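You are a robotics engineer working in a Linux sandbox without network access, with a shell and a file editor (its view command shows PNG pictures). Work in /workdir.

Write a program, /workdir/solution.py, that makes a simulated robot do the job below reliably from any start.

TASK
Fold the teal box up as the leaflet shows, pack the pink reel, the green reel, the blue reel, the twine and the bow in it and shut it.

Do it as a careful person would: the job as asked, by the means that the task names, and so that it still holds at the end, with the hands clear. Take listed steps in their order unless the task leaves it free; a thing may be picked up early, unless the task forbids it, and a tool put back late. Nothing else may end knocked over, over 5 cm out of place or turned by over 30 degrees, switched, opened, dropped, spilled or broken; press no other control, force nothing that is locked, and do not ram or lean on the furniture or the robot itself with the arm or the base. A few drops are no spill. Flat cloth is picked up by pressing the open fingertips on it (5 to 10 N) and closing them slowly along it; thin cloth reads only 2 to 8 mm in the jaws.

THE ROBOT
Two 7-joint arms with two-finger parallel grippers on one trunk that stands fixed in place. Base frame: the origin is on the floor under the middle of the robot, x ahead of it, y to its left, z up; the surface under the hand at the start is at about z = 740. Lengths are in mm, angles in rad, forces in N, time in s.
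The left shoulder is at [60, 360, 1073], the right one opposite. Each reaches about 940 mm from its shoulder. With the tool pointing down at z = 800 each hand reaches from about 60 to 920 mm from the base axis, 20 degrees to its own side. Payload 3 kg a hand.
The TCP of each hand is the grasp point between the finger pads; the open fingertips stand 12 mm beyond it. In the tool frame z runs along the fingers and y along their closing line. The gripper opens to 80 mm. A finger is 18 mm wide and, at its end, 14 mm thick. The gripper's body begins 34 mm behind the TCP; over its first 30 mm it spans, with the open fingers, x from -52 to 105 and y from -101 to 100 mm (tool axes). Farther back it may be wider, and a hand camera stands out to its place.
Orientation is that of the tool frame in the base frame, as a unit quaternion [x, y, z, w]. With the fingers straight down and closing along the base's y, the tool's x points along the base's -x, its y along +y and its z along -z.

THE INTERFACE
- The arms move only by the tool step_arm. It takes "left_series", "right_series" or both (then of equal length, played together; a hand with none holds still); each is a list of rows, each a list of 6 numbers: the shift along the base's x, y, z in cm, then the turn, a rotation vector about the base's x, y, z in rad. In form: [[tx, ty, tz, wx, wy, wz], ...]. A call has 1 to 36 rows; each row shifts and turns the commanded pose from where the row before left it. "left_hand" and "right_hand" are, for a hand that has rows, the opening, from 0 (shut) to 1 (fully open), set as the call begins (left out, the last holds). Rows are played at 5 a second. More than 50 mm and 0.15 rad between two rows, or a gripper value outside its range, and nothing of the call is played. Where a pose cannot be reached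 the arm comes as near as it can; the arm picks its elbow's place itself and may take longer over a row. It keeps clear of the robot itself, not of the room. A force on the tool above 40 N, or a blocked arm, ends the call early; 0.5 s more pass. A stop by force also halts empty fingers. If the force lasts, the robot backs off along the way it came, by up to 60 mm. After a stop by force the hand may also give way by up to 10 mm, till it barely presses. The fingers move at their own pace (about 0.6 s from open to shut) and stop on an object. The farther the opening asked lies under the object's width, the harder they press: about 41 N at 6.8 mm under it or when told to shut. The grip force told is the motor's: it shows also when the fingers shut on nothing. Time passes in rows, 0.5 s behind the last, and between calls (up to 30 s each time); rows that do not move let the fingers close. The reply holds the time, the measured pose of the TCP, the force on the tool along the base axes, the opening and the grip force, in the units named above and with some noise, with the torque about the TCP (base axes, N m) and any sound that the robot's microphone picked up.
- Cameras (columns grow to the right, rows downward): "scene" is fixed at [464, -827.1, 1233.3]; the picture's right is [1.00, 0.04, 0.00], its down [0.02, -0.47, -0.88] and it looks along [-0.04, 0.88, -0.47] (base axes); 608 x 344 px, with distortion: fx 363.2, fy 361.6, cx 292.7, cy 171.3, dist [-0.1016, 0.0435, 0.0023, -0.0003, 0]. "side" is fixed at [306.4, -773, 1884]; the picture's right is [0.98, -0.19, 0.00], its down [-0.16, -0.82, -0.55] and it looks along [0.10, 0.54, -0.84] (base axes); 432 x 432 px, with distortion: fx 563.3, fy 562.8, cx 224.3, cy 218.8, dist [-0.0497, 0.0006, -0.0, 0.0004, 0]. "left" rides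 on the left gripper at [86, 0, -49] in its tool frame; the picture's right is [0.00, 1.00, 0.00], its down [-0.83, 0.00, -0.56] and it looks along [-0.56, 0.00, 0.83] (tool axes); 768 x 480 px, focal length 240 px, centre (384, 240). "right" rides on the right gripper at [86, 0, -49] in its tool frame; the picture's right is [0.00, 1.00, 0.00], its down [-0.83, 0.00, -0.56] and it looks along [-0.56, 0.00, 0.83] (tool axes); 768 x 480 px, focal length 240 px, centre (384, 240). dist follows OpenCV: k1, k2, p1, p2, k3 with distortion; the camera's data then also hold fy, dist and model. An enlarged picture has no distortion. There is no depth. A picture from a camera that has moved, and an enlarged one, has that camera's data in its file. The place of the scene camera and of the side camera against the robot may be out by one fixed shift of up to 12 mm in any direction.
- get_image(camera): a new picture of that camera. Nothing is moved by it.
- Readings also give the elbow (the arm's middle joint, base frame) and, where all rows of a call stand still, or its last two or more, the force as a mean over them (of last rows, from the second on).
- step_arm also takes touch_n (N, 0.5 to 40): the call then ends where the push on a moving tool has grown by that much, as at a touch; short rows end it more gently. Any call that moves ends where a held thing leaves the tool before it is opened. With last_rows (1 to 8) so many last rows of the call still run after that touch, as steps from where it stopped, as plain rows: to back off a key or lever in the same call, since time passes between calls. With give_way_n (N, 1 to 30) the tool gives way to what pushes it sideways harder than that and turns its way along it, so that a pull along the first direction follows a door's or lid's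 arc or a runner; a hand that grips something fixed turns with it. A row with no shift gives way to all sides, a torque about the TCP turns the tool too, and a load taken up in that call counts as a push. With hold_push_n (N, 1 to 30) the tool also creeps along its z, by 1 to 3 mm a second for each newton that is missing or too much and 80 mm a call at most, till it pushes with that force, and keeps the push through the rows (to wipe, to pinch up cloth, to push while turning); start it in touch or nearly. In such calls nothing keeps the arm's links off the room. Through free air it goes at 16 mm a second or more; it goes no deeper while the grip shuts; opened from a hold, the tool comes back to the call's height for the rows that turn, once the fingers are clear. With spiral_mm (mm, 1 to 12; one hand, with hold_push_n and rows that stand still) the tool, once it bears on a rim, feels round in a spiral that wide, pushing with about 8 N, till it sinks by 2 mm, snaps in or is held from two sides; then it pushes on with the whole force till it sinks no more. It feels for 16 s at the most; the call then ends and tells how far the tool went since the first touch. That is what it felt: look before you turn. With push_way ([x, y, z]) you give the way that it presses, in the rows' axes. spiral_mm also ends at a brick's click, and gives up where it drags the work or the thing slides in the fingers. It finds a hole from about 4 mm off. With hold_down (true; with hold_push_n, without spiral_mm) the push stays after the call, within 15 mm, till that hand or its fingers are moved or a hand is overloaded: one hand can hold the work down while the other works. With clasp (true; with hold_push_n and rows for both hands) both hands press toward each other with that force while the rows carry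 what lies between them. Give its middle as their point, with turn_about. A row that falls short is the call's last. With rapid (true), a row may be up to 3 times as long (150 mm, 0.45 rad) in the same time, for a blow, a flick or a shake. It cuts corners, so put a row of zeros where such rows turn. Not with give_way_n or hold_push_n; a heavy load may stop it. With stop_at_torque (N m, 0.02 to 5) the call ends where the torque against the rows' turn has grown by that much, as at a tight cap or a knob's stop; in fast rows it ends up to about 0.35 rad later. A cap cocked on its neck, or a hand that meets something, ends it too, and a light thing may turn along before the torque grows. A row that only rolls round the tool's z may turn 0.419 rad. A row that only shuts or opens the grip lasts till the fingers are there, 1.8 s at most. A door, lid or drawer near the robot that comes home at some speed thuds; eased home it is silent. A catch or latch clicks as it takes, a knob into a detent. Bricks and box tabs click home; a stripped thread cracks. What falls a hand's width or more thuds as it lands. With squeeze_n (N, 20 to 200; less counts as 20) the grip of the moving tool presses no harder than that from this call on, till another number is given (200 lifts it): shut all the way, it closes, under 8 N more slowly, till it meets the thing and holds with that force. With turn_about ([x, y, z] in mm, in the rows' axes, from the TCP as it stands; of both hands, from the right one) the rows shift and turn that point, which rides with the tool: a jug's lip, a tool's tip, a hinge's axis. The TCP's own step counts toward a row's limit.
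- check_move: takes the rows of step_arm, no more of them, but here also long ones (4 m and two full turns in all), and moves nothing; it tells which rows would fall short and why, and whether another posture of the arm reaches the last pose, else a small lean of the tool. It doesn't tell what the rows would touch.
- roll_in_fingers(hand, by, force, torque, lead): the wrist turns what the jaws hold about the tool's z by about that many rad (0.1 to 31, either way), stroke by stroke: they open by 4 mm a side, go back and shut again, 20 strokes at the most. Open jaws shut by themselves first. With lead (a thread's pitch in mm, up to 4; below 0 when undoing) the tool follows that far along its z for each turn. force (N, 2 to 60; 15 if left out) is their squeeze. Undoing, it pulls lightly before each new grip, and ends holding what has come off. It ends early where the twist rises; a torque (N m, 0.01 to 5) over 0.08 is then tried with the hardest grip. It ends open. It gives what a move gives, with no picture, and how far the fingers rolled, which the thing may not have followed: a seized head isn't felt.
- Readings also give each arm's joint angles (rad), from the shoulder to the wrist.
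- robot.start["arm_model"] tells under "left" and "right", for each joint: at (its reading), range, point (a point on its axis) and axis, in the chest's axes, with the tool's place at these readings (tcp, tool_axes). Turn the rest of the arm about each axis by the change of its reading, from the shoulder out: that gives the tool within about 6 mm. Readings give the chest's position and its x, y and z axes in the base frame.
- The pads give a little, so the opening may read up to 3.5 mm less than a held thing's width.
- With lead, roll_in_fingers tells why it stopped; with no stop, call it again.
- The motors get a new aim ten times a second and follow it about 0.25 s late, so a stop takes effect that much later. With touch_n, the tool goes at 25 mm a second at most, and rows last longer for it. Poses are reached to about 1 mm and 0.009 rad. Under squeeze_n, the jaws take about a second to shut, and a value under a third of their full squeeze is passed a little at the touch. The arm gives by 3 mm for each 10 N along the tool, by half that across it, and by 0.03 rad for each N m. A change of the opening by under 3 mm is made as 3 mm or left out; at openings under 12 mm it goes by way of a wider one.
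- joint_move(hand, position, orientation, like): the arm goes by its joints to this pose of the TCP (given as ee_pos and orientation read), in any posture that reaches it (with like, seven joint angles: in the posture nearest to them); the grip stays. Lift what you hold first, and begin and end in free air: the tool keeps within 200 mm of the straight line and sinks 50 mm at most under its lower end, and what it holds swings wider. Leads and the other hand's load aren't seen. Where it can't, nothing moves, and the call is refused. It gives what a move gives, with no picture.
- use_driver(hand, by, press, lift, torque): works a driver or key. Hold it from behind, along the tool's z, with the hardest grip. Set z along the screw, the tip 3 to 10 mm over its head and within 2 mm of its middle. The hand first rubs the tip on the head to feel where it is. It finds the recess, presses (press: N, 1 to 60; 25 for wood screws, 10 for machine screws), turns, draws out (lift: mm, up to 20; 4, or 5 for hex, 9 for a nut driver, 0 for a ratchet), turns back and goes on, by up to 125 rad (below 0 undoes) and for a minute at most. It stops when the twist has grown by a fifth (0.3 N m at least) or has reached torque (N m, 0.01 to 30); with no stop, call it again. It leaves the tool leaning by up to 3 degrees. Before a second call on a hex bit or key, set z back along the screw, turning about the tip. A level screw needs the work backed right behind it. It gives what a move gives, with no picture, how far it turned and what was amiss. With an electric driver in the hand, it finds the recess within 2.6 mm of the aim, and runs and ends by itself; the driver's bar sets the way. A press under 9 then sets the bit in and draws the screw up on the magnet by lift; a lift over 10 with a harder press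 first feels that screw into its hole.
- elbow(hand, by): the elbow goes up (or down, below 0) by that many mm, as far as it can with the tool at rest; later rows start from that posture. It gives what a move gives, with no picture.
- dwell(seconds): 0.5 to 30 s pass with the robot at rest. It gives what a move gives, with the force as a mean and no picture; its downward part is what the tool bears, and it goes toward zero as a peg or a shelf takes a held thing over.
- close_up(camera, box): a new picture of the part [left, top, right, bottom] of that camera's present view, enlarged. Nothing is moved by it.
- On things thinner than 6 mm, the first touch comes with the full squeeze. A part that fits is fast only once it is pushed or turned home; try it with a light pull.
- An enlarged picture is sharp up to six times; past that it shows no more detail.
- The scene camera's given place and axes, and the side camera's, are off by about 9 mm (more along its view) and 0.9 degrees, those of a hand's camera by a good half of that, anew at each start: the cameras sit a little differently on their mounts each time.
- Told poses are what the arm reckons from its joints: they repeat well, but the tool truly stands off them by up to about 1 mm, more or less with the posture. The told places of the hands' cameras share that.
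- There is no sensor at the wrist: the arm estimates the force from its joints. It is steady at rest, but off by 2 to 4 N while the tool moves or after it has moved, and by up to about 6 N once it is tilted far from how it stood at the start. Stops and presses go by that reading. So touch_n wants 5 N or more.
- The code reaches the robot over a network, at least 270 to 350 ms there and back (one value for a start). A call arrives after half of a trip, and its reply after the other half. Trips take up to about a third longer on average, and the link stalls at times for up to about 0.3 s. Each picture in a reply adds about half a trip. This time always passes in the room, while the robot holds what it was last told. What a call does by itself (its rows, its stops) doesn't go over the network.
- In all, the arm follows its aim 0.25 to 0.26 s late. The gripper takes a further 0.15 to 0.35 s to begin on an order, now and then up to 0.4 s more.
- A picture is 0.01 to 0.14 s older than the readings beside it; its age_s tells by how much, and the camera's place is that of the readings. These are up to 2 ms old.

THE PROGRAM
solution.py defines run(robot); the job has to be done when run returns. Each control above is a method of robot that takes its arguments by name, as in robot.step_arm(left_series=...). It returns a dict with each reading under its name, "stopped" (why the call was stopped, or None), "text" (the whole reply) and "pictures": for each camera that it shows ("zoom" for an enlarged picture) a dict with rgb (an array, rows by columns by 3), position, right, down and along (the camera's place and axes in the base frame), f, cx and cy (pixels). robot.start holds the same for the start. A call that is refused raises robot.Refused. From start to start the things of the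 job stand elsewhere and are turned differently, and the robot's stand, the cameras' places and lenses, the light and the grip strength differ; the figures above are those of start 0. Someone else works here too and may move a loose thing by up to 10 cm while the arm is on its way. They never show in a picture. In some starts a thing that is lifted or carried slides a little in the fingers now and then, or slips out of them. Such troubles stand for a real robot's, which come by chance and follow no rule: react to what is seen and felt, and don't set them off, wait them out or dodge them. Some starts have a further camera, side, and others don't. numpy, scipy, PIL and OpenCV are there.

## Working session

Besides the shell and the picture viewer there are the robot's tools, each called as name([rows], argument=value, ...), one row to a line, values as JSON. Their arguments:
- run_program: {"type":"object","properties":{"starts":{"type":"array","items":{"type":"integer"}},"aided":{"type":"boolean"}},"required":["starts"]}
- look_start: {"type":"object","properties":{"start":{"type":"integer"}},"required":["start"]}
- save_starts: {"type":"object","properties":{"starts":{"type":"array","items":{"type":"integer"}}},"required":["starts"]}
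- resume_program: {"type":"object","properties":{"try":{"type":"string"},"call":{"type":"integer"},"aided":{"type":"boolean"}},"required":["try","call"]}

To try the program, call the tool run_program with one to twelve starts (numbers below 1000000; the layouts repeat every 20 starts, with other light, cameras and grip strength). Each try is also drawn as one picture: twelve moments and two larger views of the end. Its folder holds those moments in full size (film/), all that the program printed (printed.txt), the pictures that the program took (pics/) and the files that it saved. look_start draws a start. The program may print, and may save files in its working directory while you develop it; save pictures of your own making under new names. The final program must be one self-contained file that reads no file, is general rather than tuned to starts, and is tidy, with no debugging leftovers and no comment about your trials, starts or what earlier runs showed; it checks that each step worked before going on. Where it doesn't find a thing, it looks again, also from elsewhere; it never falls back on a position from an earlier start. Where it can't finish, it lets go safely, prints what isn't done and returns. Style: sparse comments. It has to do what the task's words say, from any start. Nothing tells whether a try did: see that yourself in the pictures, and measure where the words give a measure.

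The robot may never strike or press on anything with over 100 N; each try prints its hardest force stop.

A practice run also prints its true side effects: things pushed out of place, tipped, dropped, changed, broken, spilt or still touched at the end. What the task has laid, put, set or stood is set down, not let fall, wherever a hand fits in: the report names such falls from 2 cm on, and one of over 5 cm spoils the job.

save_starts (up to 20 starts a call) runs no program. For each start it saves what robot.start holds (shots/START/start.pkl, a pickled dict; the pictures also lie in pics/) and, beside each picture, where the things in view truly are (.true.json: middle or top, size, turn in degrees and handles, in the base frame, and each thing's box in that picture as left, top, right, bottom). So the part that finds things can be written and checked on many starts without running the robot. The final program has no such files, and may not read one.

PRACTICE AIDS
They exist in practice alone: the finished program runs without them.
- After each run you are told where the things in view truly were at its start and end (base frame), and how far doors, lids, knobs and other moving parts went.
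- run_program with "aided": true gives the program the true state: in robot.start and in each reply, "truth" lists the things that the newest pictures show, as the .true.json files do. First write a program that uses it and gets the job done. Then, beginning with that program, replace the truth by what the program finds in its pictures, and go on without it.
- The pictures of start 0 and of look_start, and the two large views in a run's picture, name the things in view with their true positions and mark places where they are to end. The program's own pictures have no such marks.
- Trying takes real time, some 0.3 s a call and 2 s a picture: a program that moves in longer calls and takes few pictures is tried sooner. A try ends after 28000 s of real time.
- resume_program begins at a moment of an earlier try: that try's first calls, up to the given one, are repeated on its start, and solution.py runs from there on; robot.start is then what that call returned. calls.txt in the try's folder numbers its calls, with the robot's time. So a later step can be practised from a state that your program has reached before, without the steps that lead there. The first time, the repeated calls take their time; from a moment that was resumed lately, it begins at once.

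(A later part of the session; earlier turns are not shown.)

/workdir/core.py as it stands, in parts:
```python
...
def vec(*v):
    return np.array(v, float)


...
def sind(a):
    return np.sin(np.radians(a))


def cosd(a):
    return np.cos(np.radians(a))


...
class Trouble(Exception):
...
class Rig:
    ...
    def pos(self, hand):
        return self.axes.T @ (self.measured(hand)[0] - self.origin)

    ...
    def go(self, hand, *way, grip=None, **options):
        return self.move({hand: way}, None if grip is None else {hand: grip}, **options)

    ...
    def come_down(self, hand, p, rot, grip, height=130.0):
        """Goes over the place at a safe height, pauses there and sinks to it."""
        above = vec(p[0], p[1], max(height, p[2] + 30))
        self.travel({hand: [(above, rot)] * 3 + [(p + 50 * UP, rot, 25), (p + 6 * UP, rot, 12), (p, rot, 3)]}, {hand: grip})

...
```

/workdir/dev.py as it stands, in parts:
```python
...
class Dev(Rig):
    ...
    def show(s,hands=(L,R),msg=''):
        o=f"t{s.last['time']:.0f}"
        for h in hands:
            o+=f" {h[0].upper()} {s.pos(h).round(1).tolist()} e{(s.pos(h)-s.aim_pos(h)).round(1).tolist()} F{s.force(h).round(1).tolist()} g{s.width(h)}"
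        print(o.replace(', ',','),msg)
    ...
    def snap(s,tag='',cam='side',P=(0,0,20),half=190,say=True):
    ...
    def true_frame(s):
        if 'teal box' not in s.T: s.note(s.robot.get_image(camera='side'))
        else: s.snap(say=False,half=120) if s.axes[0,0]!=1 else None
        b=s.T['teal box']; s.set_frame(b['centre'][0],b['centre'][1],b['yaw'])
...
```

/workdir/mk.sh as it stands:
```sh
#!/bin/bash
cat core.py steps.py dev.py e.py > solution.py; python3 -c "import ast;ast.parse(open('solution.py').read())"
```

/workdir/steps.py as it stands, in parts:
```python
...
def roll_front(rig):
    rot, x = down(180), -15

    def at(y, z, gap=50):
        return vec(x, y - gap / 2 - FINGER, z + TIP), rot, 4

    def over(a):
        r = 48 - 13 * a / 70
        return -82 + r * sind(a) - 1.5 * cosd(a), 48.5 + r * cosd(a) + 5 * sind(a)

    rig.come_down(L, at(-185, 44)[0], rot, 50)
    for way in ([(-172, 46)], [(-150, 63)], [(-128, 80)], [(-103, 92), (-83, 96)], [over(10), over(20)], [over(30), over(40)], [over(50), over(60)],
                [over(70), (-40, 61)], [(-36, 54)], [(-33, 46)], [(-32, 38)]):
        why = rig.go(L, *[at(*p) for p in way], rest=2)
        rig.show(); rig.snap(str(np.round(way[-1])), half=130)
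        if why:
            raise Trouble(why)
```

resume_program(try="027_start2", call=79, aided=true)

```text
start 2: the program ran to its end; ended at 303 s after 21 calls; force stops 1, the hardest at 40 N; side effects: rb box is still touched; rb box inner is still touched; picture: runs/032_start2/film.png
truly, at the start (base frame, mm): teal box middle [528.0, -179.0, 741.0], turned 178.0 degrees; pink reel middle [709.0, 117.0, 757.0], turned 62.0 degrees; teal box inside top [528.0, -181.0, 743.0], turned 178.0 degrees; green reel middle [635.0, 66.0, 757.0], turned 62.0 degrees; blue reel middle [635.0, 157.0, 757.0], turned 62.0 degrees; twine middle [561.0, 106.0, 757.0], turned 62.0 degrees; bow middle [561.0, 196.0, 757.0], turned 62.0 degrees; teal box back wall middle [524.0, -284.0, 741.0], turned to -0.0 degrees (shut 90.0, open 0.0); teal box left back ear middle [634.0, -288.0, 741.0], turned to 0.0 degrees (shut 90.0, open 0.0); teal box left side middle [638.0, -183.0, 741.0], turned to 0.0 degrees (shut 90.0, open 0.0); yellow t-shirt middle [601.0, 409.0, 770.0], its own corners (two of the hem, then the upper outer ends) [[571.0, 397.0, 751.0], [596.0, 392.0, 741.0], [661.0, 324.0, 741.0], [578.0, 510.0, 742.0]], the middle of its top edge [647.0, 427.0, 742.0], 22% lying open; teal box lid middle [521.0, -384.0, 741.0], turned to 0.0 degrees (shut 90.0, open 0.0); gift wrap work board middle [617.0, 121.0, 744.0], turned 62.0 degrees; teal box left lid wing middle [621.0, -391.0, 741.0], turned to 0.0 degrees (shut 90.0, open 0.0); teal box right back ear middle [415.0, -279.0, 741.0], turned to 0.0 degrees (shut 90.0, open 0.0); teal box right side middle [418.0, -175.0, 741.0], turned to 0.0 degrees (shut 90.0, open 0.0)
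truly, at the end (base frame, mm): teal box middle [526.0, -182.0, 742.0], turned 178.0 degrees; pink reel middle [709.0, 117.0, 757.0], turned 62.0 degrees; teal box inside top [526.0, -184.0, 744.0], turned 178.0 degrees; green reel middle [635.0, 66.0, 757.0], turned 62.0 degrees; blue reel middle [635.0, 157.0, 757.0], turned 62.0 degrees; twine middle [561.0, 106.0, 757.0], turned 62.0 degrees; bow middle [561.0, 196.0, 757.0], turned 62.0 degrees; teal box back wall middle [522.0, -287.0, 741.0], turned to 0.5 degrees (shut 90.0, open 0.0); teal box inner wall middle [531.0, -51.0, 801.0], turned to 3.3 degrees (shut 90.0, open 0.0); teal box right back ear middle [428.0, -283.0, 764.0], turned to -6.9 degrees (shut 90.0, open 0.0); teal box wall top middle [530.0, -66.0, 780.0], turned to 3.6 degrees (shut 90.0, open 0.0); teal box right side middle [436.0, -179.0, 766.0], turned to 81.1 degrees (shut 90.0, open 0.0); teal box front wall middle [530.0, -84.0, 760.0], turned to 46.4 degrees (shut 90.0, open 0.0); teal box left front ear middle [591.0, -109.0, 771.0], turned to 93.6 degrees (shut 90.0, open 0.0); teal box left back ear middle [613.0, -291.0, 764.0], turned to -1.3 degrees (shut 90.0, open 0.0); teal box lid middle [518.0, -387.0, 741.0], turned to -0.0 degrees (shut 90.0, open 0.0)
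truly, parts that move: teal box back wall turns from 90 (shut) to 0 (open) degrees: -0 at the start, -0 to 0.5 on the way, 0.5 at the end; teal box left back ear turns from 90 (shut) to 0 (open) degrees: 0 at the start, -1.4 to 0 on the way, -1.3 at the end; teal box left side turns from 90 (shut) to 0 (open) degrees: 0 at the start, 0 to 91.5 on the way, 79.1 at the end; teal box lid turns from 90 (shut) to 0 (open) degrees: 0 at the start, 0 to 0 on the way, -0 at the end; teal box left lid wing turns from 90 (shut) to 0 (open) degrees: 0 at the start, 0 to 0 on the way, 0 at the end; teal box right back ear turns from 90 (shut) to 0 (open) degrees: 0 at the start, -6.9 to 0 on the way, -6.9 at the end; teal box right side turns from 90 (shut) to 0 (open) degrees: 0 at the start, 0 to 92 on the way, 81.1 at the end; teal box inner wall turns from 90 (shut) to 0 (open) degrees: 1 at the start, 1 to 3.3 on the way, 3.3 at the end
t250 L [-13.9,-195.7,60.4] e[0.0,0.0,0.0] F[1.5,-0.6,0.0] g0.0 R [40.3,80.0,14.9] e[0.0,0.0,0.0] F[1.4,0.8,23.7] g79.6 
t276 L [130.0,-60.5,130.0] e[0.0,0.0,0.0] F[0.7,-0.2,-1.1] g0.0 R [40.2,80.0,14.9] e[-0.1,-0.0,0.0] F[0.6,0.9,25.7] g79.6 
t279 R [43.4,80.3,120.3] e[3.1,0.3,-9.7] F[0.7,-0.5,-0.1] g79.9 OFF 
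t289 L [129.9,-60.4,129.8] e[-0.1,0.1,-0.2] F[1.8,-0.1,-0.6] g0.0 R [39.2,79.9,15.0] e[-1.7,0.5,-0.2] F[1.8,3.5,18.2] g79.9 
t296 L [-15.4,-209.8,57.3] e[-0.4,0.2,-0.7] F[2.9,-2.6,-0.1] g50.3 R [39.2,79.9,15.0] e[-1.7,0.5,-0.2] F[1.8,3.5,18.2] g79.9 
   [-172   46] BOX(1,0,1 yaw178 tilt0) fw=31 lbe=-1 rbe=-7 rs=81
t300 L [-16.5,-190.8,77.4] e[-1.5,-2.8,2.4] F[2.2,-8.8,4.9] g49.3 R [39.1,80.0,15.0] e[-1.8,0.6,-0.2] F[1.4,3.9,17.7] g79.9 
   [-150   63] BOX(1,1,1 yaw178 tilt0) fw=40 iw=3 lbe=-1 lfe=94 rbe=-7 rs=81 wt=4
t302 L [-16.0,-180.8,82.9] e[-1.0,-14.8,-9.1] F[0.1,0.5,-0.7] g50.3 stopped in row 4 (right hand): the force on the tool passed its limit at 40 N (the readings are from after the stop); the commanded pose is now the measured one
t302 L [-16.0,-180.8,82.9] e[0.0,0.0,0.0] F[0.1,0.5,-0.7] g50.3 R [38.8,80.2,15.5] e[-2.1,0.8,0.3] F[0.2,0.9,1.2] g79.9 
   [-128   80] BOX(1,4,2 yaw178 tilt0) fw=46 iw=3 lbe=-1 lfe=94 rbe=-7 rs=81 wt=4
TROUBLE stopped in row 4 (right hand): the force on the tool passed its limit at 40 N (the readings are from after the stop); the commanded pose is now the measured one ['         ~~~~^^^^^^^^^^^^', '    roll_front(g)', '  File "solution.py", line 305, in roll_front']
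```

```bash
cd /workdir && tail -6 runs/032_start2/calls.txt; cat > e.py <<'EOF'
def main(g):
    g.true_frame(); g.show()
    p=g.pos(L)+vec(1.5,2.8,-2.4)
    g.aim[L]=(g.origin+g.axes@p,g.aim[L][1])
    for k in range(1,12):
        why=g.go(L,(p+k*vec(0,1.6,1.25),None),rest=2); g.show()
        if k%3==0 or why: g.snap(half=130,P=(0,-60,30))
        if why: break
    g.snap(cam='right'); g.snap(cam='left'); g.snap(cam='scene',half=200)
EOF
./mk.sh
```

```text
95 296.5 s get_image
96 297.1 s close_up
97 299.9 s step_arm
98 300.2 s close_up
99 302.1 s step_arm
100 302.4 s close_up
```

resume_program(try="032_start2", call=98, aided=true)

```text
start 2: the program ran to its end; ended at 321 s after 19 calls; force stops 0; side effects: rb box is still touched; rb box inner is still touched; rb box back is still touched; rb box lid is still touched; picture: runs/033_start2/film.png
truly, at the start (base frame, mm): teal box middle [528.0, -179.0, 741.0], turned 178.0 degrees; pink reel middle [709.0, 117.0, 757.0], turned 62.0 degrees; teal box inside top [528.0, -181.0, 743.0], turned 178.0 degrees; green reel middle [635.0, 66.0, 757.0], turned 62.0 degrees; blue reel middle [635.0, 157.0, 757.0], turned 62.0 degrees; twine middle [561.0, 106.0, 757.0], turned 62.0 degrees; bow middle [561.0, 196.0, 757.0], turned 62.0 degrees; teal box back wall middle [524.0, -284.0, 741.0], turned to -0.0 degrees (shut 90.0, open 0.0); teal box left back ear middle [634.0, -288.0, 741.0], turned to 0.0 degrees (shut 90.0, open 0.0); teal box left side middle [638.0, -183.0, 741.0], turned to 0.0 degrees (shut 90.0, open 0.0); yellow t-shirt middle [601.0, 409.0, 770.0], its own corners (two of the hem, then the upper outer ends) [[571.0, 397.0, 751.0], [596.0, 392.0, 741.0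], [661.0, 324.0, 741.0], [578.0, 510.0, 742.0]], the middle of its top edge [647.0, 427.0, 742.0], 22% lying open; teal box lid middle [521.0, -384.0, 741.0], turned to 0.0 degrees (shut 90.0, open 0.0); gift wrap work board middle [617.0, 121.0, 744.0], turned 62.0 degrees; teal box left lid wing middle [621.0, -391.0, 741.0], turned to 0.0 degrees (shut 90.0, open 0.0); teal box right back ear middle [415.0, -279.0, 741.0], turned to 0.0 degrees (shut 90.0, open 0.0); teal box right side middle [418.0, -175.0, 741.0], turned to 0.0 degrees (shut 90.0, open 0.0)
truly, at the end (base frame, mm): teal box middle [526.0, -179.0, 741.0], turned 178.0 degrees; pink reel middle [709.0, 117.0, 757.0], turned 62.0 degrees; teal box inside top [526.0, -180.0, 743.0], turned 178.0 degrees; green reel middle [635.0, 66.0, 757.0], turned 62.0 degrees; blue reel middle [635.0, 157.0, 757.0], turned 62.0 degrees; twine middle [561.0, 106.0, 757.0], turned 62.0 degrees; bow middle [561.0, 196.0, 757.0], turned 62.0 degrees; teal box back wall middle [522.0, -284.0, 741.0], turned to -0.0 degrees (shut 90.0, open 0.0); teal box inner wall middle [531.0, -57.0, 807.0], turned to 4.2 degrees (shut 90.0, open 0.0); teal box right back ear middle [429.0, -280.0, 764.0], turned to -6.9 degrees (shut 90.0, open 0.0); teal box wall top middle [530.0, -69.0, 783.0], turned to 4.8 degrees (shut 90.0, open 0.0); teal box right side middle [436.0, -175.0, 765.0], turned to 81.2 degrees (shut 90.0, open 0.0); teal box front wall middle [530.0, -84.0, 761.0], turned to 55.3 degrees (shut 90.0, open 0.0); teal box left front ear middle [591.0, -105.0, 770.0], turned to 93.7 degrees (shut 90.0, open 0.0); teal box left back ear middle [614.0, -287.0, 764.0], turned to -1.3 degrees (shut 90.0, open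 0.0); teal box lid middle [519.0, -384.0, 741.0], turned to 0.0 degrees (shut 90.0, open 0.0)
truly, parts that move: teal box back wall turns from 90 (shut) to 0 (open) degrees: -0 at the start, -0 to -0 on the way, -0 at the end; teal box left back ear turns from 90 (shut) to 0 (open) degrees: 0 at the start, -1.4 to 0 on the way, -1.3 at the end; teal box left side turns from 90 (shut) to 0 (open) degrees: 0 at the start, 0 to 91.5 on the way, 79.1 at the end; teal box lid turns from 90 (shut) to 0 (open) degrees: 0 at the start, 0 to 0 on the way, 0 at the end; teal box left lid wing turns from 90 (shut) to 0 (open) degrees: 0 at the start, 0 to 0 on the way, 0 at the end; teal box right back ear turns from 90 (shut) to 0 (open) degrees: 0 at the start, -6.9 to 0 on the way, -6.9 at the end; teal box right side turns from 90 (shut) to 0 (open) degrees: 0 at the start, 0 to 92 on the way, 81.2 at the end; teal box inner wall turns from 90 (shut) to 0 (open) degrees: 1 at the start, 1 to 5.3 on the way, 4.2 at the end
t300 L [-17.2,-191.7,77.2] e[0.0,0.0,0.0] F[2.0,-8.8,4.9] g49.3 R [38.0,78.5,14.9] e[0.0,0.0,0.0] F[1.4,3.9,17.7] g79.9 
t302 L [-17.4,-190.1,78.8] e[-1.7,-2.8,2.8] F[2.0,-10.1,4.4] g49.3 R [38.0,78.5,14.9] e[0.0,0.0,0.0] F[1.3,3.9,17.8] g79.9 
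t303 L [-17.4,-188.3,80.1] e[-1.7,-2.6,2.8] F[1.1,-8.6,4.8] g49.3 R [38.0,78.6,14.9] e[-0.0,0.1,0.0] F[1.3,4.0,17.7] g79.9 
t305 L [-16.8,-185.1,79.9] e[-1.0,-1.0,1.4] F[0.3,-4.7,4.4] g50.0 R [38.0,78.6,14.9] e[-0.0,0.1,0.0] F[1.4,3.9,18.0] g79.9 
    BOX(0,0,1 yaw178 tilt0) fw=46 iw=4 lbe=-1 lfe=94 rbe=-7 rs=81 wt=4
t307 L [-16.8,-183.8,80.6] e[-1.1,-1.3,0.8] F[-1.5,-5.7,3.2] g49.6 R [38.0,78.6,14.9] e[-0.0,0.1,0.0] F[1.7,4.0,18.0] g79.9 
t309 L [-16.4,-182.3,82.0] e[-0.7,-1.4,1.0] F[-2.1,-5.5,3.4] g49.6 R [38.0,78.6,14.9] e[-0.0,0.1,0.0] F[1.7,4.1,18.1] g79.9 
t310 L [-16.1,-180.3,82.7] e[-0.4,-1.0,0.4] F[-2.4,-3.6,1.9] g50.0 R [38.0,78.6,14.9] e[-0.0,0.1,0.0] F[1.7,4.0,18.0] g79.9 
    BOX(0,0,1 yaw178 tilt0) fw=50 iw=4 lbe=-1 lfe=94 rbe=-7 rs=81 wt=4
t312 L [-16.3,-178.5,83.8] e[-0.6,-0.8,0.2] F[-1.0,-4.8,-0.1] g50.0 R [38.0,78.6,14.9] e[-0.0,0.1,0.0] F[1.6,3.9,18.0] g79.9 
t314 L [-16.5,-176.7,84.7] e[-0.8,-0.6,-0.1] F[-0.1,-4.4,1.8] g50.0 R [38.0,78.6,14.9] e[-0.0,0.1,0.0] F[1.6,3.9,17.9] g79.9 
t315 L [-16.2,-175.1,85.6] e[-0.5,-0.6,-0.4] F[-1.4,-3.1,0.4] g50.3 R [38.0,78.6,14.9] e[-0.0,0.1,0.0] F[1.8,4.1,17.9] g79.9 
    BOX(0,0,1 yaw178 tilt0) fw=53 iw=4 lbe=-1 lfe=94 rbe=-7 rs=81 wt=5
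t317 L [-16.3,-173.3,87.2] e[-0.5,-0.4,-0.1] F[1.0,-3.4,-0.5] g50.3 R [38.0,78.6,14.9] e[-0.0,0.1,0.0] F[1.6,3.9,17.9] g79.9 
t319 L [-15.9,-172.5,88.0] e[-0.2,-1.1,-0.5] F[0.1,-2.6,-1.8] g50.3 R [38.0,78.6,14.9] e[-0.0,0.1,0.0] F[1.7,3.8,18.1] g79.9 
    BOX(0,0,1 yaw178 tilt0) fw=55 iw=4 lbe=-1 lfe=94 rbe=-7 rs=81 wt=5
    BOX(0,0,1 yaw178 tilt0) fw=55 iw=4 lbe=-1 lfe=94 rbe=-7 rs=81 wt=5
    BOX(0,0,1 yaw178 tilt0) fw=55 iw=4 lbe=-1 lfe=94 rbe=-7 rs=81 wt=5
```

```bash
cd /workdir
python3 - <<'EOF'
s=open('steps.py').read()
a=s.index("    rig.come_down(L, at(-185, 44)")
s=s[:a]+'''    def up(a):
        return -81.5 - 100.5 * cosd(a) - 1.5 * sind(a), 1.5 + 100.5 * sind(a) - 1.5 * cosd(a) - (12 - 7 * (a - 30) / 60)

    rig.come_down(L, at(-185, 36)[0], rot, 50)
    for way in ([up(a) for a in range(25, 91, 5)], [over(10), over(20)], [over(30), over(40)], [over(50), over(60)],
                [over(70), (-42, 61)], [(-38, 54)], [(-35, 46)], [(-33, 38)]):
        why = rig.go(L, *[at(*p) for p in way], rest=2)
        rig.show(); rig.snap(str(np.round(way[-1])), half=130)
        if why:
            raise Trouble(why)
'''
open('steps.py','w').write(s)
EOF
cat > e.py <<'EOF'
def main(g):
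    g.true_frame()
    roll_front(g)
EOF
./mk.sh; sed -n 88,95p runs/032_start2/calls.txt
```

```text
88 276.5 s step_arm
89 278.9 s step_arm
90 282.4 s step_arm
91 285.4 s step_arm
92 288.7 s step_arm
93 294.1 s step_arm
94 296.2 s step_arm
95 296.5 s get_image
```

```bash
cd /workdir && cat core.py && cat steps.py && cat dev.py && cat e.py && cat mk.sh
```

```text
import numpy as np
import cv2
from scipy.spatial.transform import Rotation as Rot

L, R = 'left', 'right'
TABLE = 740.0
UP = np.array([0.0, 0.0, 1.0])


def vec(*v):
    return np.array(v, float)


def unit(v):
    v = np.asarray(v, float)
    return v / np.linalg.norm(v)


def turn(axis, deg):
    return Rot.from_rotvec(unit(axis) * np.radians(deg)).as_matrix()


def sind(a):
    return np.sin(np.radians(a))


def cosd(a):
    return np.cos(np.radians(a))


def down(azimuth, lean=0.0, toward=0.0):
    """Fingers down, the camera on the side `azimuth`, the wrist leaning toward the side `toward`."""
    x = vec(cosd(azimuth), sind(azimuth), 0)
    upright = np.c_[x, np.cross(-UP, x), -UP]
    return turn((-sind(toward), cosd(toward), 0), lean) @ upright


class Trouble(Exception):
    pass


class Rig:
    """Both arms, commanded in a work frame that lies on the table."""

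    def __init__(self, robot):
        self.robot = robot
        self.last = robot.start
        self.origin, self.axes = vec(0, 0, TABLE), np.eye(3)
        self.aim = {h: self.measured(h) for h in (L, R)}

    def set_frame(self, x, y, yaw):
        self.origin, self.axes = vec(x, y, TABLE), turn(UP, yaw)

    def measured(self, hand):
        return (np.array(self.last[hand + '_ee_pos'], float),
                Rot.from_quat(self.last[hand + '_orientation']).as_matrix())

    def pos(self, hand):
        return self.axes.T @ (self.measured(hand)[0] - self.origin)

    def aim_pos(self, hand):
        return self.axes.T @ (self.aim[hand][0] - self.origin)

    def aim_rot(self, hand):
        return self.axes.T @ self.aim[hand][1]

    def force(self, hand):
        return self.axes.T @ np.array(self.last[hand + '_force'], float)

    def width(self, hand):
        return self.last[hand + '_grip_width']

    def rows(self, hand, way):
        """Poses, one a row, through way points (position, rotation or None, mm a row)."""
        p0, r0 = self.aim[hand]
        poses = []
        for point in way:
            p, r, step = (*point, 40.0)[:3]
            p1 = self.origin + self.axes @ np.asarray(p, float)
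            r1 = r0 if r is None else self.axes @ r
            rv = Rot.from_matrix(r1 @ r0.T).as_rotvec()
            n = int(max(1, np.ceil(np.linalg.norm(p1 - p0) / step), np.ceil(np.linalg.norm(rv) / 0.13)))
            poses += [(p0 + (p1 - p0) * k / n, Rot.from_rotvec(rv * k / n).as_matrix() @ r0)
                      for k in range(1, n + 1)]
            p0, r0 = p1, r1
        return poses

    def move(self, ways, grip=None, rest=0, **options):
        """Plays the ways {hand: way points}; gives why the move was stopped, or None."""
        plan = {h: self.rows(h, way) for h, way in ways.items()}
        n = max(len(p) for p in plan.values()) + rest
        plan = {h: p + p[-1:] * (n - len(p)) for h, p in plan.items()}
        for i in range(0, n, 36):
            args = dict(options)
            for h, poses in plan.items():
                series = []
                for p, r in poses[i:i + 36]:
                    p0, r0 = self.aim[h]
                    series.append(np.r_[(p - p0) / 10, Rot.from_matrix(r @ r0.T).as_rotvec()].tolist())
                    self.aim[h] = (p, r)
                args[h + '_series'] = series
                if grip and h in grip:
                    args[h + '_hand'] = float(np.clip(grip[h] / 80, 0, 1))
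            self.last = self.robot.step_arm(**args)
            why = self.last['stopped'] or ('out of reach' if 'out of reach' in self.last['text'] else None)
            self.log(plan, why)
            if why:
                for h in plan:
                    self.aim[h] = self.measured(h)
                return why
        return None

    def log(self, hands, why):
        pass

    def go(self, hand, *way, grip=None, **options):
        return self.move({hand: way}, None if grip is None else {hand: grip}, **options)

    def sync(self, hand):
        self.aim[hand] = self.measured(hand)

    def travel(self, ways, grip=None):
        """A move through free air that has to arrive."""
        for _ in range(2):
            why = self.move(ways, grip, rest=1)
            late = [h for h in ways if np.linalg.norm(self.measured(h)[0] - self.aim[h][0]) > 2.5]
            if not why and not late:
                return
            if why and 'force' in why:
                break
            for h in late:
                self.sync(h)
            ways = {h: way[-1:] for h, way in ways.items()}
        raise Trouble('an arm did not get where it was sent')

    def come_down(self, hand, p, rot, grip, height=130.0):
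        """Goes over the place at a safe height, pauses there and sinks to it."""
        above = vec(p[0], p[1], max(height, p[2] + 30))
        self.travel({hand: [(above, rot)] * 3 + [(p + 50 * UP, rot, 25), (p + 6 * UP, rot, 12), (p, rot, 3)]}, {hand: grip})

    def rise(self, *hands, to=130.0, grip=None):
        """Takes the hands straight up, out of any contact."""
        ways = {}
        for h in hands:
            p = self.aim_pos(h)
            ways[h] = [(p + 24 * UP, None, 8), (vec(p[0], p[1], max(to, p[2] + 40)), None)]
        self.move(ways, grip, rest=2)
        for h in hands:
            self.sync(h)

    def touch(self, hand, way, reach, step=0.7, force=6.0):
        """Feels along `way`; gives the TCP's place at the touch, or None."""
        why = self.go(hand, (self.aim_pos(hand) + unit(way) * reach, None, step), touch_n=force)
        return self.pos(hand) if why and 'force' in why else None

    def press(self, hand, bias=(0, 0), reach=14.0, force=24.0):
        """Comes down on the work and keeps pressing it to the table."""
        p = self.touch(hand, -UP, reach, step=1.0)
        if p is None:
            raise Trouble('nothing was felt under the holding hand')
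        shoulder = self.axes.T @ (vec(60, 360 if hand == L else -360, TABLE) - self.origin)
        shift = 0.1 * force * unit((shoulder - p) * (1, 1, 0)) + vec(*bias, 0)
        self.go(hand, (p + shift, None, np.linalg.norm(shift) / 9.5), rest=2,
                hold_push_n=force, hold_down=True, push_way=[0, 0, -1])
        return p


CARD = 3.0
TIP = 12.0
FINGER = 13.0
FINGER_HALF = 8.5


def tcp_for(rot, point, way, gap=0.0):
    """The TCP that puts the foot of the finger's back that faces `way` at `point`."""
    side = np.sign(rot[:, 1] @ way)
    low = FINGER_HALF * abs(rot[2, 0])
    return point - rot @ vec(0, side * (gap / 2 + FINGER), TIP) + low * UP


def grip_edge(rig, hand, rot, edge, out):
    """Sets the back of the shut fingers against a flat panel's edge, down on the table."""
    start = tcp_for(rot, edge + 5 * out, -out)
    rig.come_down(hand, start + 4 * UP, rot, 0)
    floor = rig.touch(hand, -UP, 8, step=0.4)
    if floor is None:
        raise Trouble('the table was not felt')
    start[2] = floor[2] + 1.5
    rig.go(hand, (start + 1.5 * UP, rot, 1.5), (start - out, rot, 0.6))
    hit = rig.touch(hand, -out, 10, step=0.5, force=5)
    if hit is None:
        return None
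    return vec(hit[0], hit[1], floor[2] - 0.3)


def fold_up(rig, hand, rot, hinge, out, width, over, times=2):
    """Lifts a flat panel by its edge, then bends it on to `over` degrees with the fingertip."""
    foot = grip_edge(rig, hand, rot, hinge + width * out, out)
    if foot is None:
        return False
    pivot = foot - width * out

    def by_edge(a):
        return pivot + (width - 4 - 0.1 * a) * cosd(a) * out + width * sind(a) * UP

    def by_face(a):
        if a <= 90:
            reach, height = width * cosd(a) + CARD / 2 * sind(a) - 3, max(5.0, width * sind(a) - 11)
        else:
            r = min((width - 12) / sind(a), width - 7)
            reach, height = r * cosd(a) - 1.5 * sind(a), r * sind(a) + CARD / 2 + 1.5 * cosd(a)
        return pivot + reach * out + height * UP

    rig.go(hand, (foot + out, rot, 1), (by_edge(0), rot, 2.5), rest=2)
    rig.go(hand, *[(by_edge(a), rot, 3) for a in range(5, 51, 5)], rest=2)
    rig.show([hand], 'lifted')
    rig.go(hand, *[(by_edge(a) + (50 - a) / 3 * out, rot, 6) for a in (40, 30, 20)], (foot + 5 * out + 5 * UP, rot, 4),
           *[(by_face(a), rot, 4) for a in range(20, 90, 10)])
    there = [(by_face(a), rot, 6) for a in range(90, over - 4, 10)] + [(by_face(over), rot, 3)] * 2
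    back = [(by_face(a), rot, 8) for a in range(over - 10, 65, -10)]
    rig.go(hand, *there)
    rig.show([hand]); rig.snap('max')
    rig.go(hand, *(back + there) * (times - 1), *back, (by_face(70) + 12 * out, rot, 6))
    return True


def hold(rig, hand, rot, x, y, bias=(0, 0), top=CARD, force=24):
    spot = vec(x, y, top + TIP)
    rig.come_down(hand, spot + 7 * UP, rot, 80)
    rig.press(hand, bias, force=force)


def fold_side(rig, s):
    out = vec(s, 0, 0)
    rot = down(90, 10, 90)
    hold(rig, L, down(-90), -30 * s, -60, (1.5 * s, 0))
    fold_up(rig, R, rot, vec(86.5 * s, 60, 0), out, 47, 150, 3)
    rig.rise(R)
    rig.rise(L)


def fold_ear(rig, hand, s, end, tilt=10.0, over=175):
    """Sweeps the ear at the corner (s, end) round with the shut fingers."""
    rot = down(90 * end, 12, 90 * end)

    def spot(a, r=40.0):
        height = 45 - 20 * min(a, 120) / 120
        hinge = vec(s * (86.5 + height * sind(tilt)), 78 * end, 0)
        along = vec(-s * sind(a), end * cosd(a), 0)
        face = vec(s * cosd(a), end * sind(a), 0)
        reach = CARD / 2 + FINGER * abs(cosd(a)) + FINGER_HALF * abs(sind(a))
        return hinge + r * along + reach * face + (22 + TIP) * UP

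    start = spot(0) + vec(28 * s, 0, 0)
    rig.come_down(hand, start, rot, 0)
    back = [(spot(a), rot, 8) for a in range(over - 15, 80, -15)]
    there = [(spot(over), rot, 4)] * 2
    rig.go(hand, *[(spot(a), rot, 6) for a in range(0, over, 15)], *there)
    rig.show([hand]); rig.snap('ear max')
    rig.go(hand, *back, *back[::-1], *there, *back, (spot(70), rot, 8))
    rig.rise(hand)


def raise_front(rig):
    out, rot, x = vec(0, -1, 0), down(180), -15
    foot = grip_edge(rig, L, rot, vec(x, -182, 0), out)
    pivot = foot - 100.5 * out

    def by_edge(a):
        return pivot + (97.5 - 0.07 * a) * cosd(a) * out + (100.5 - 0.07 * a) * sind(a) * UP

    rig.go(L, (foot + out, rot, 1), (by_edge(0), rot, 2.5), rest=2)
    for top in (10, 25, 40, 55, 70):
        rig.go(L, *[(by_edge(a), rot, 4) for a in (top - 10, top - 5, top)], rest=2)
        rig.show([L]); rig.snap(f'a{top}')
    rig.go(L, *[(by_edge(a) + (70 - a) / 2 * out, rot, 8) for a in (60, 50, 40, 30)], rest=2)
    rig.snap('rest')


def stand_side(rig, hand, s, end):
    rot = down(90 * end, 12, 90 * end)
    start = vec(130 * s, 60 * end, 37 + TIP)
    rig.come_down(hand, start, rot, 0)
    rig.go(hand, (vec(100 * s, start[1], start[2]), rot, 5), rest=2)
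    rig.go(hand, (start, rot, 5))
    rig.rise(hand)


def roll_front(rig):
    rot, x = down(180), -15

    def at(y, z, gap=50):
        return vec(x, y - gap / 2 - FINGER, z + TIP), rot, 4

    def over(a):
        r = 48 - 13 * a / 70
        return -82 + r * sind(a) - 1.5 * cosd(a), 48.5 + r * cosd(a) + 5 * sind(a)

    def up(a):
        return -81.5 - 100.5 * cosd(a) - 1.5 * sind(a), 1.5 + 100.5 * sind(a) - 1.5 * cosd(a) - (12 - 7 * (a - 30) / 60)

    rig.come_down(L, at(-185, 36)[0], rot, 50)
    for way in ([up(a) for a in range(25, 91, 5)], [over(10), over(20)], [over(30), over(40)], [over(50), over(60)],
                [over(70), (-42, 61)], [(-38, 54)], [(-35, 46)], [(-33, 38)]):
        why = rig.go(L, *[at(*p) for p in way], rest=2)
        rig.show(); rig.snap(str(np.round(way[-1])), half=130)
        if why:
            raise Trouble(why)


# ---- development helpers
import traceback
SHORT={'right side':'rs','left side':'ls','right front ear':'rfe','left front ear':'lfe','right back ear':'rbe','left back ear':'lbe','front wall':'fw','wall top':'wt','inner wall':'iw','back wall':'bw','lid':'lid','right lid wing':'rw','left lid wing':'lw'}
class Dev(Rig):
    verbose=False
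    def __init__(s,robot):
        super().__init__(robot); s.T={}; s.note(robot.start)
        s.cams={}
    def note(s,r):
        for t in (r.get('truth') or []): s.T[t['name']]=t
    def log(s,hands,why):
        extra=[l for l in s.last['text'].split('\n') if not l.startswith(('stops so far','time','left_','right_','chest','left joints','right joints','stopped'))]
        odd=why and 'as much as was asked' not in why
        far=[h for h in hands if not why and np.linalg.norm((s.measured(h)[0]-s.aim[h][0])[:2])>2.5+0.45*np.linalg.norm(s.force(h))]
        if s.verbose or odd or extra or far: s.show(hands,('OFF ' if far else '')+(why or '')[:(30 if not odd else 160)]+' '.join(e[:160] for e in extra))
    def show(s,hands=(L,R),msg=''):
        o=f"t{s.last['time']:.0f}"
        for h in hands:
            o+=f" {h[0].upper()} {s.pos(h).round(1).tolist()} e{(s.pos(h)-s.aim_pos(h)).round(1).tolist()} F{s.force(h).round(1).tolist()} g{s.width(h)}"
        print(o.replace(', ',','),msg)
    def pix(s,cam,P):
        if cam not in s.cams:
            r=s.robot.get_image(camera=cam); s.cams[cam]=r['pictures'][cam]
        c=s.cams[cam]; d=s.origin+s.axes@np.array(P,float)-np.array(c['position']); z=d@c['along']
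        return vec(c['cx']+c['f']*(d@c['right'])/z,c['cy']+c['f']*(d@c['down'])/z),c['f']/z,c['rgb'].shape
    def snap(s,tag='',cam='side',P=(0,0,20),half=190,say=True):
        if cam in ('side','scene'):
            u,k,sh=s.pix(cam,P); w=half*k; hh=w*sh[0]/sh[1]
            r=s.robot.close_up(camera=cam,box=[int(max(0,u[0]-w)),int(max(0,u[1]-hh)),int(min(u[0]+w,sh[1])),int(min(u[1]+hh,sh[0]))])
        else: r=s.robot.get_image(camera=cam)
        s.note(r)
        if say and r.get('truth'):
            o=[]
            for t in sorted(r['truth'],key=lambda t:t['name']):
                n=t['name']
                if n=='teal box':
                    c=s.axes.T@(np.array(t['centre'])-s.origin); o.append(f"BOX({c[0]:.0f},{c[1]:.0f},{c[2]:.0f} yaw{t['yaw']:.0f} tilt{t['tilt']:.0f})")
                elif n.startswith('teal') and 'now' in t and abs(t['now'])>1: o.append(f"{SHORT.get(n[9:],n[9:])}={t['now']:.0f}")
            print('  ',tag,' '.join(o))
        return r
    def true_frame(s):
        if 'teal box' not in s.T: s.note(s.robot.get_image(camera='side'))
        else: s.snap(say=False,half=120) if s.axes[0,0]!=1 else None
        b=s.T['teal box']; s.set_frame(b['centre'][0],b['centre'][1],b['yaw'])
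def run(robot):
    try: main(Dev(robot))
    except Trouble as e: print('TROUBLE',e,traceback.format_exc().split('\n')[-8:-3:2])
def main(g):
    g.true_frame()
    roll_front(g)
#!/bin/bash
cat core.py steps.py dev.py e.py > solution.py; python3 -c "import ast;ast.parse(open('solution.py').read())"
```

```bash
cd /workdir && ls runs | tail -5
```

```text
029_start2
030_start2
031_start2
032_start2
033_start2
```

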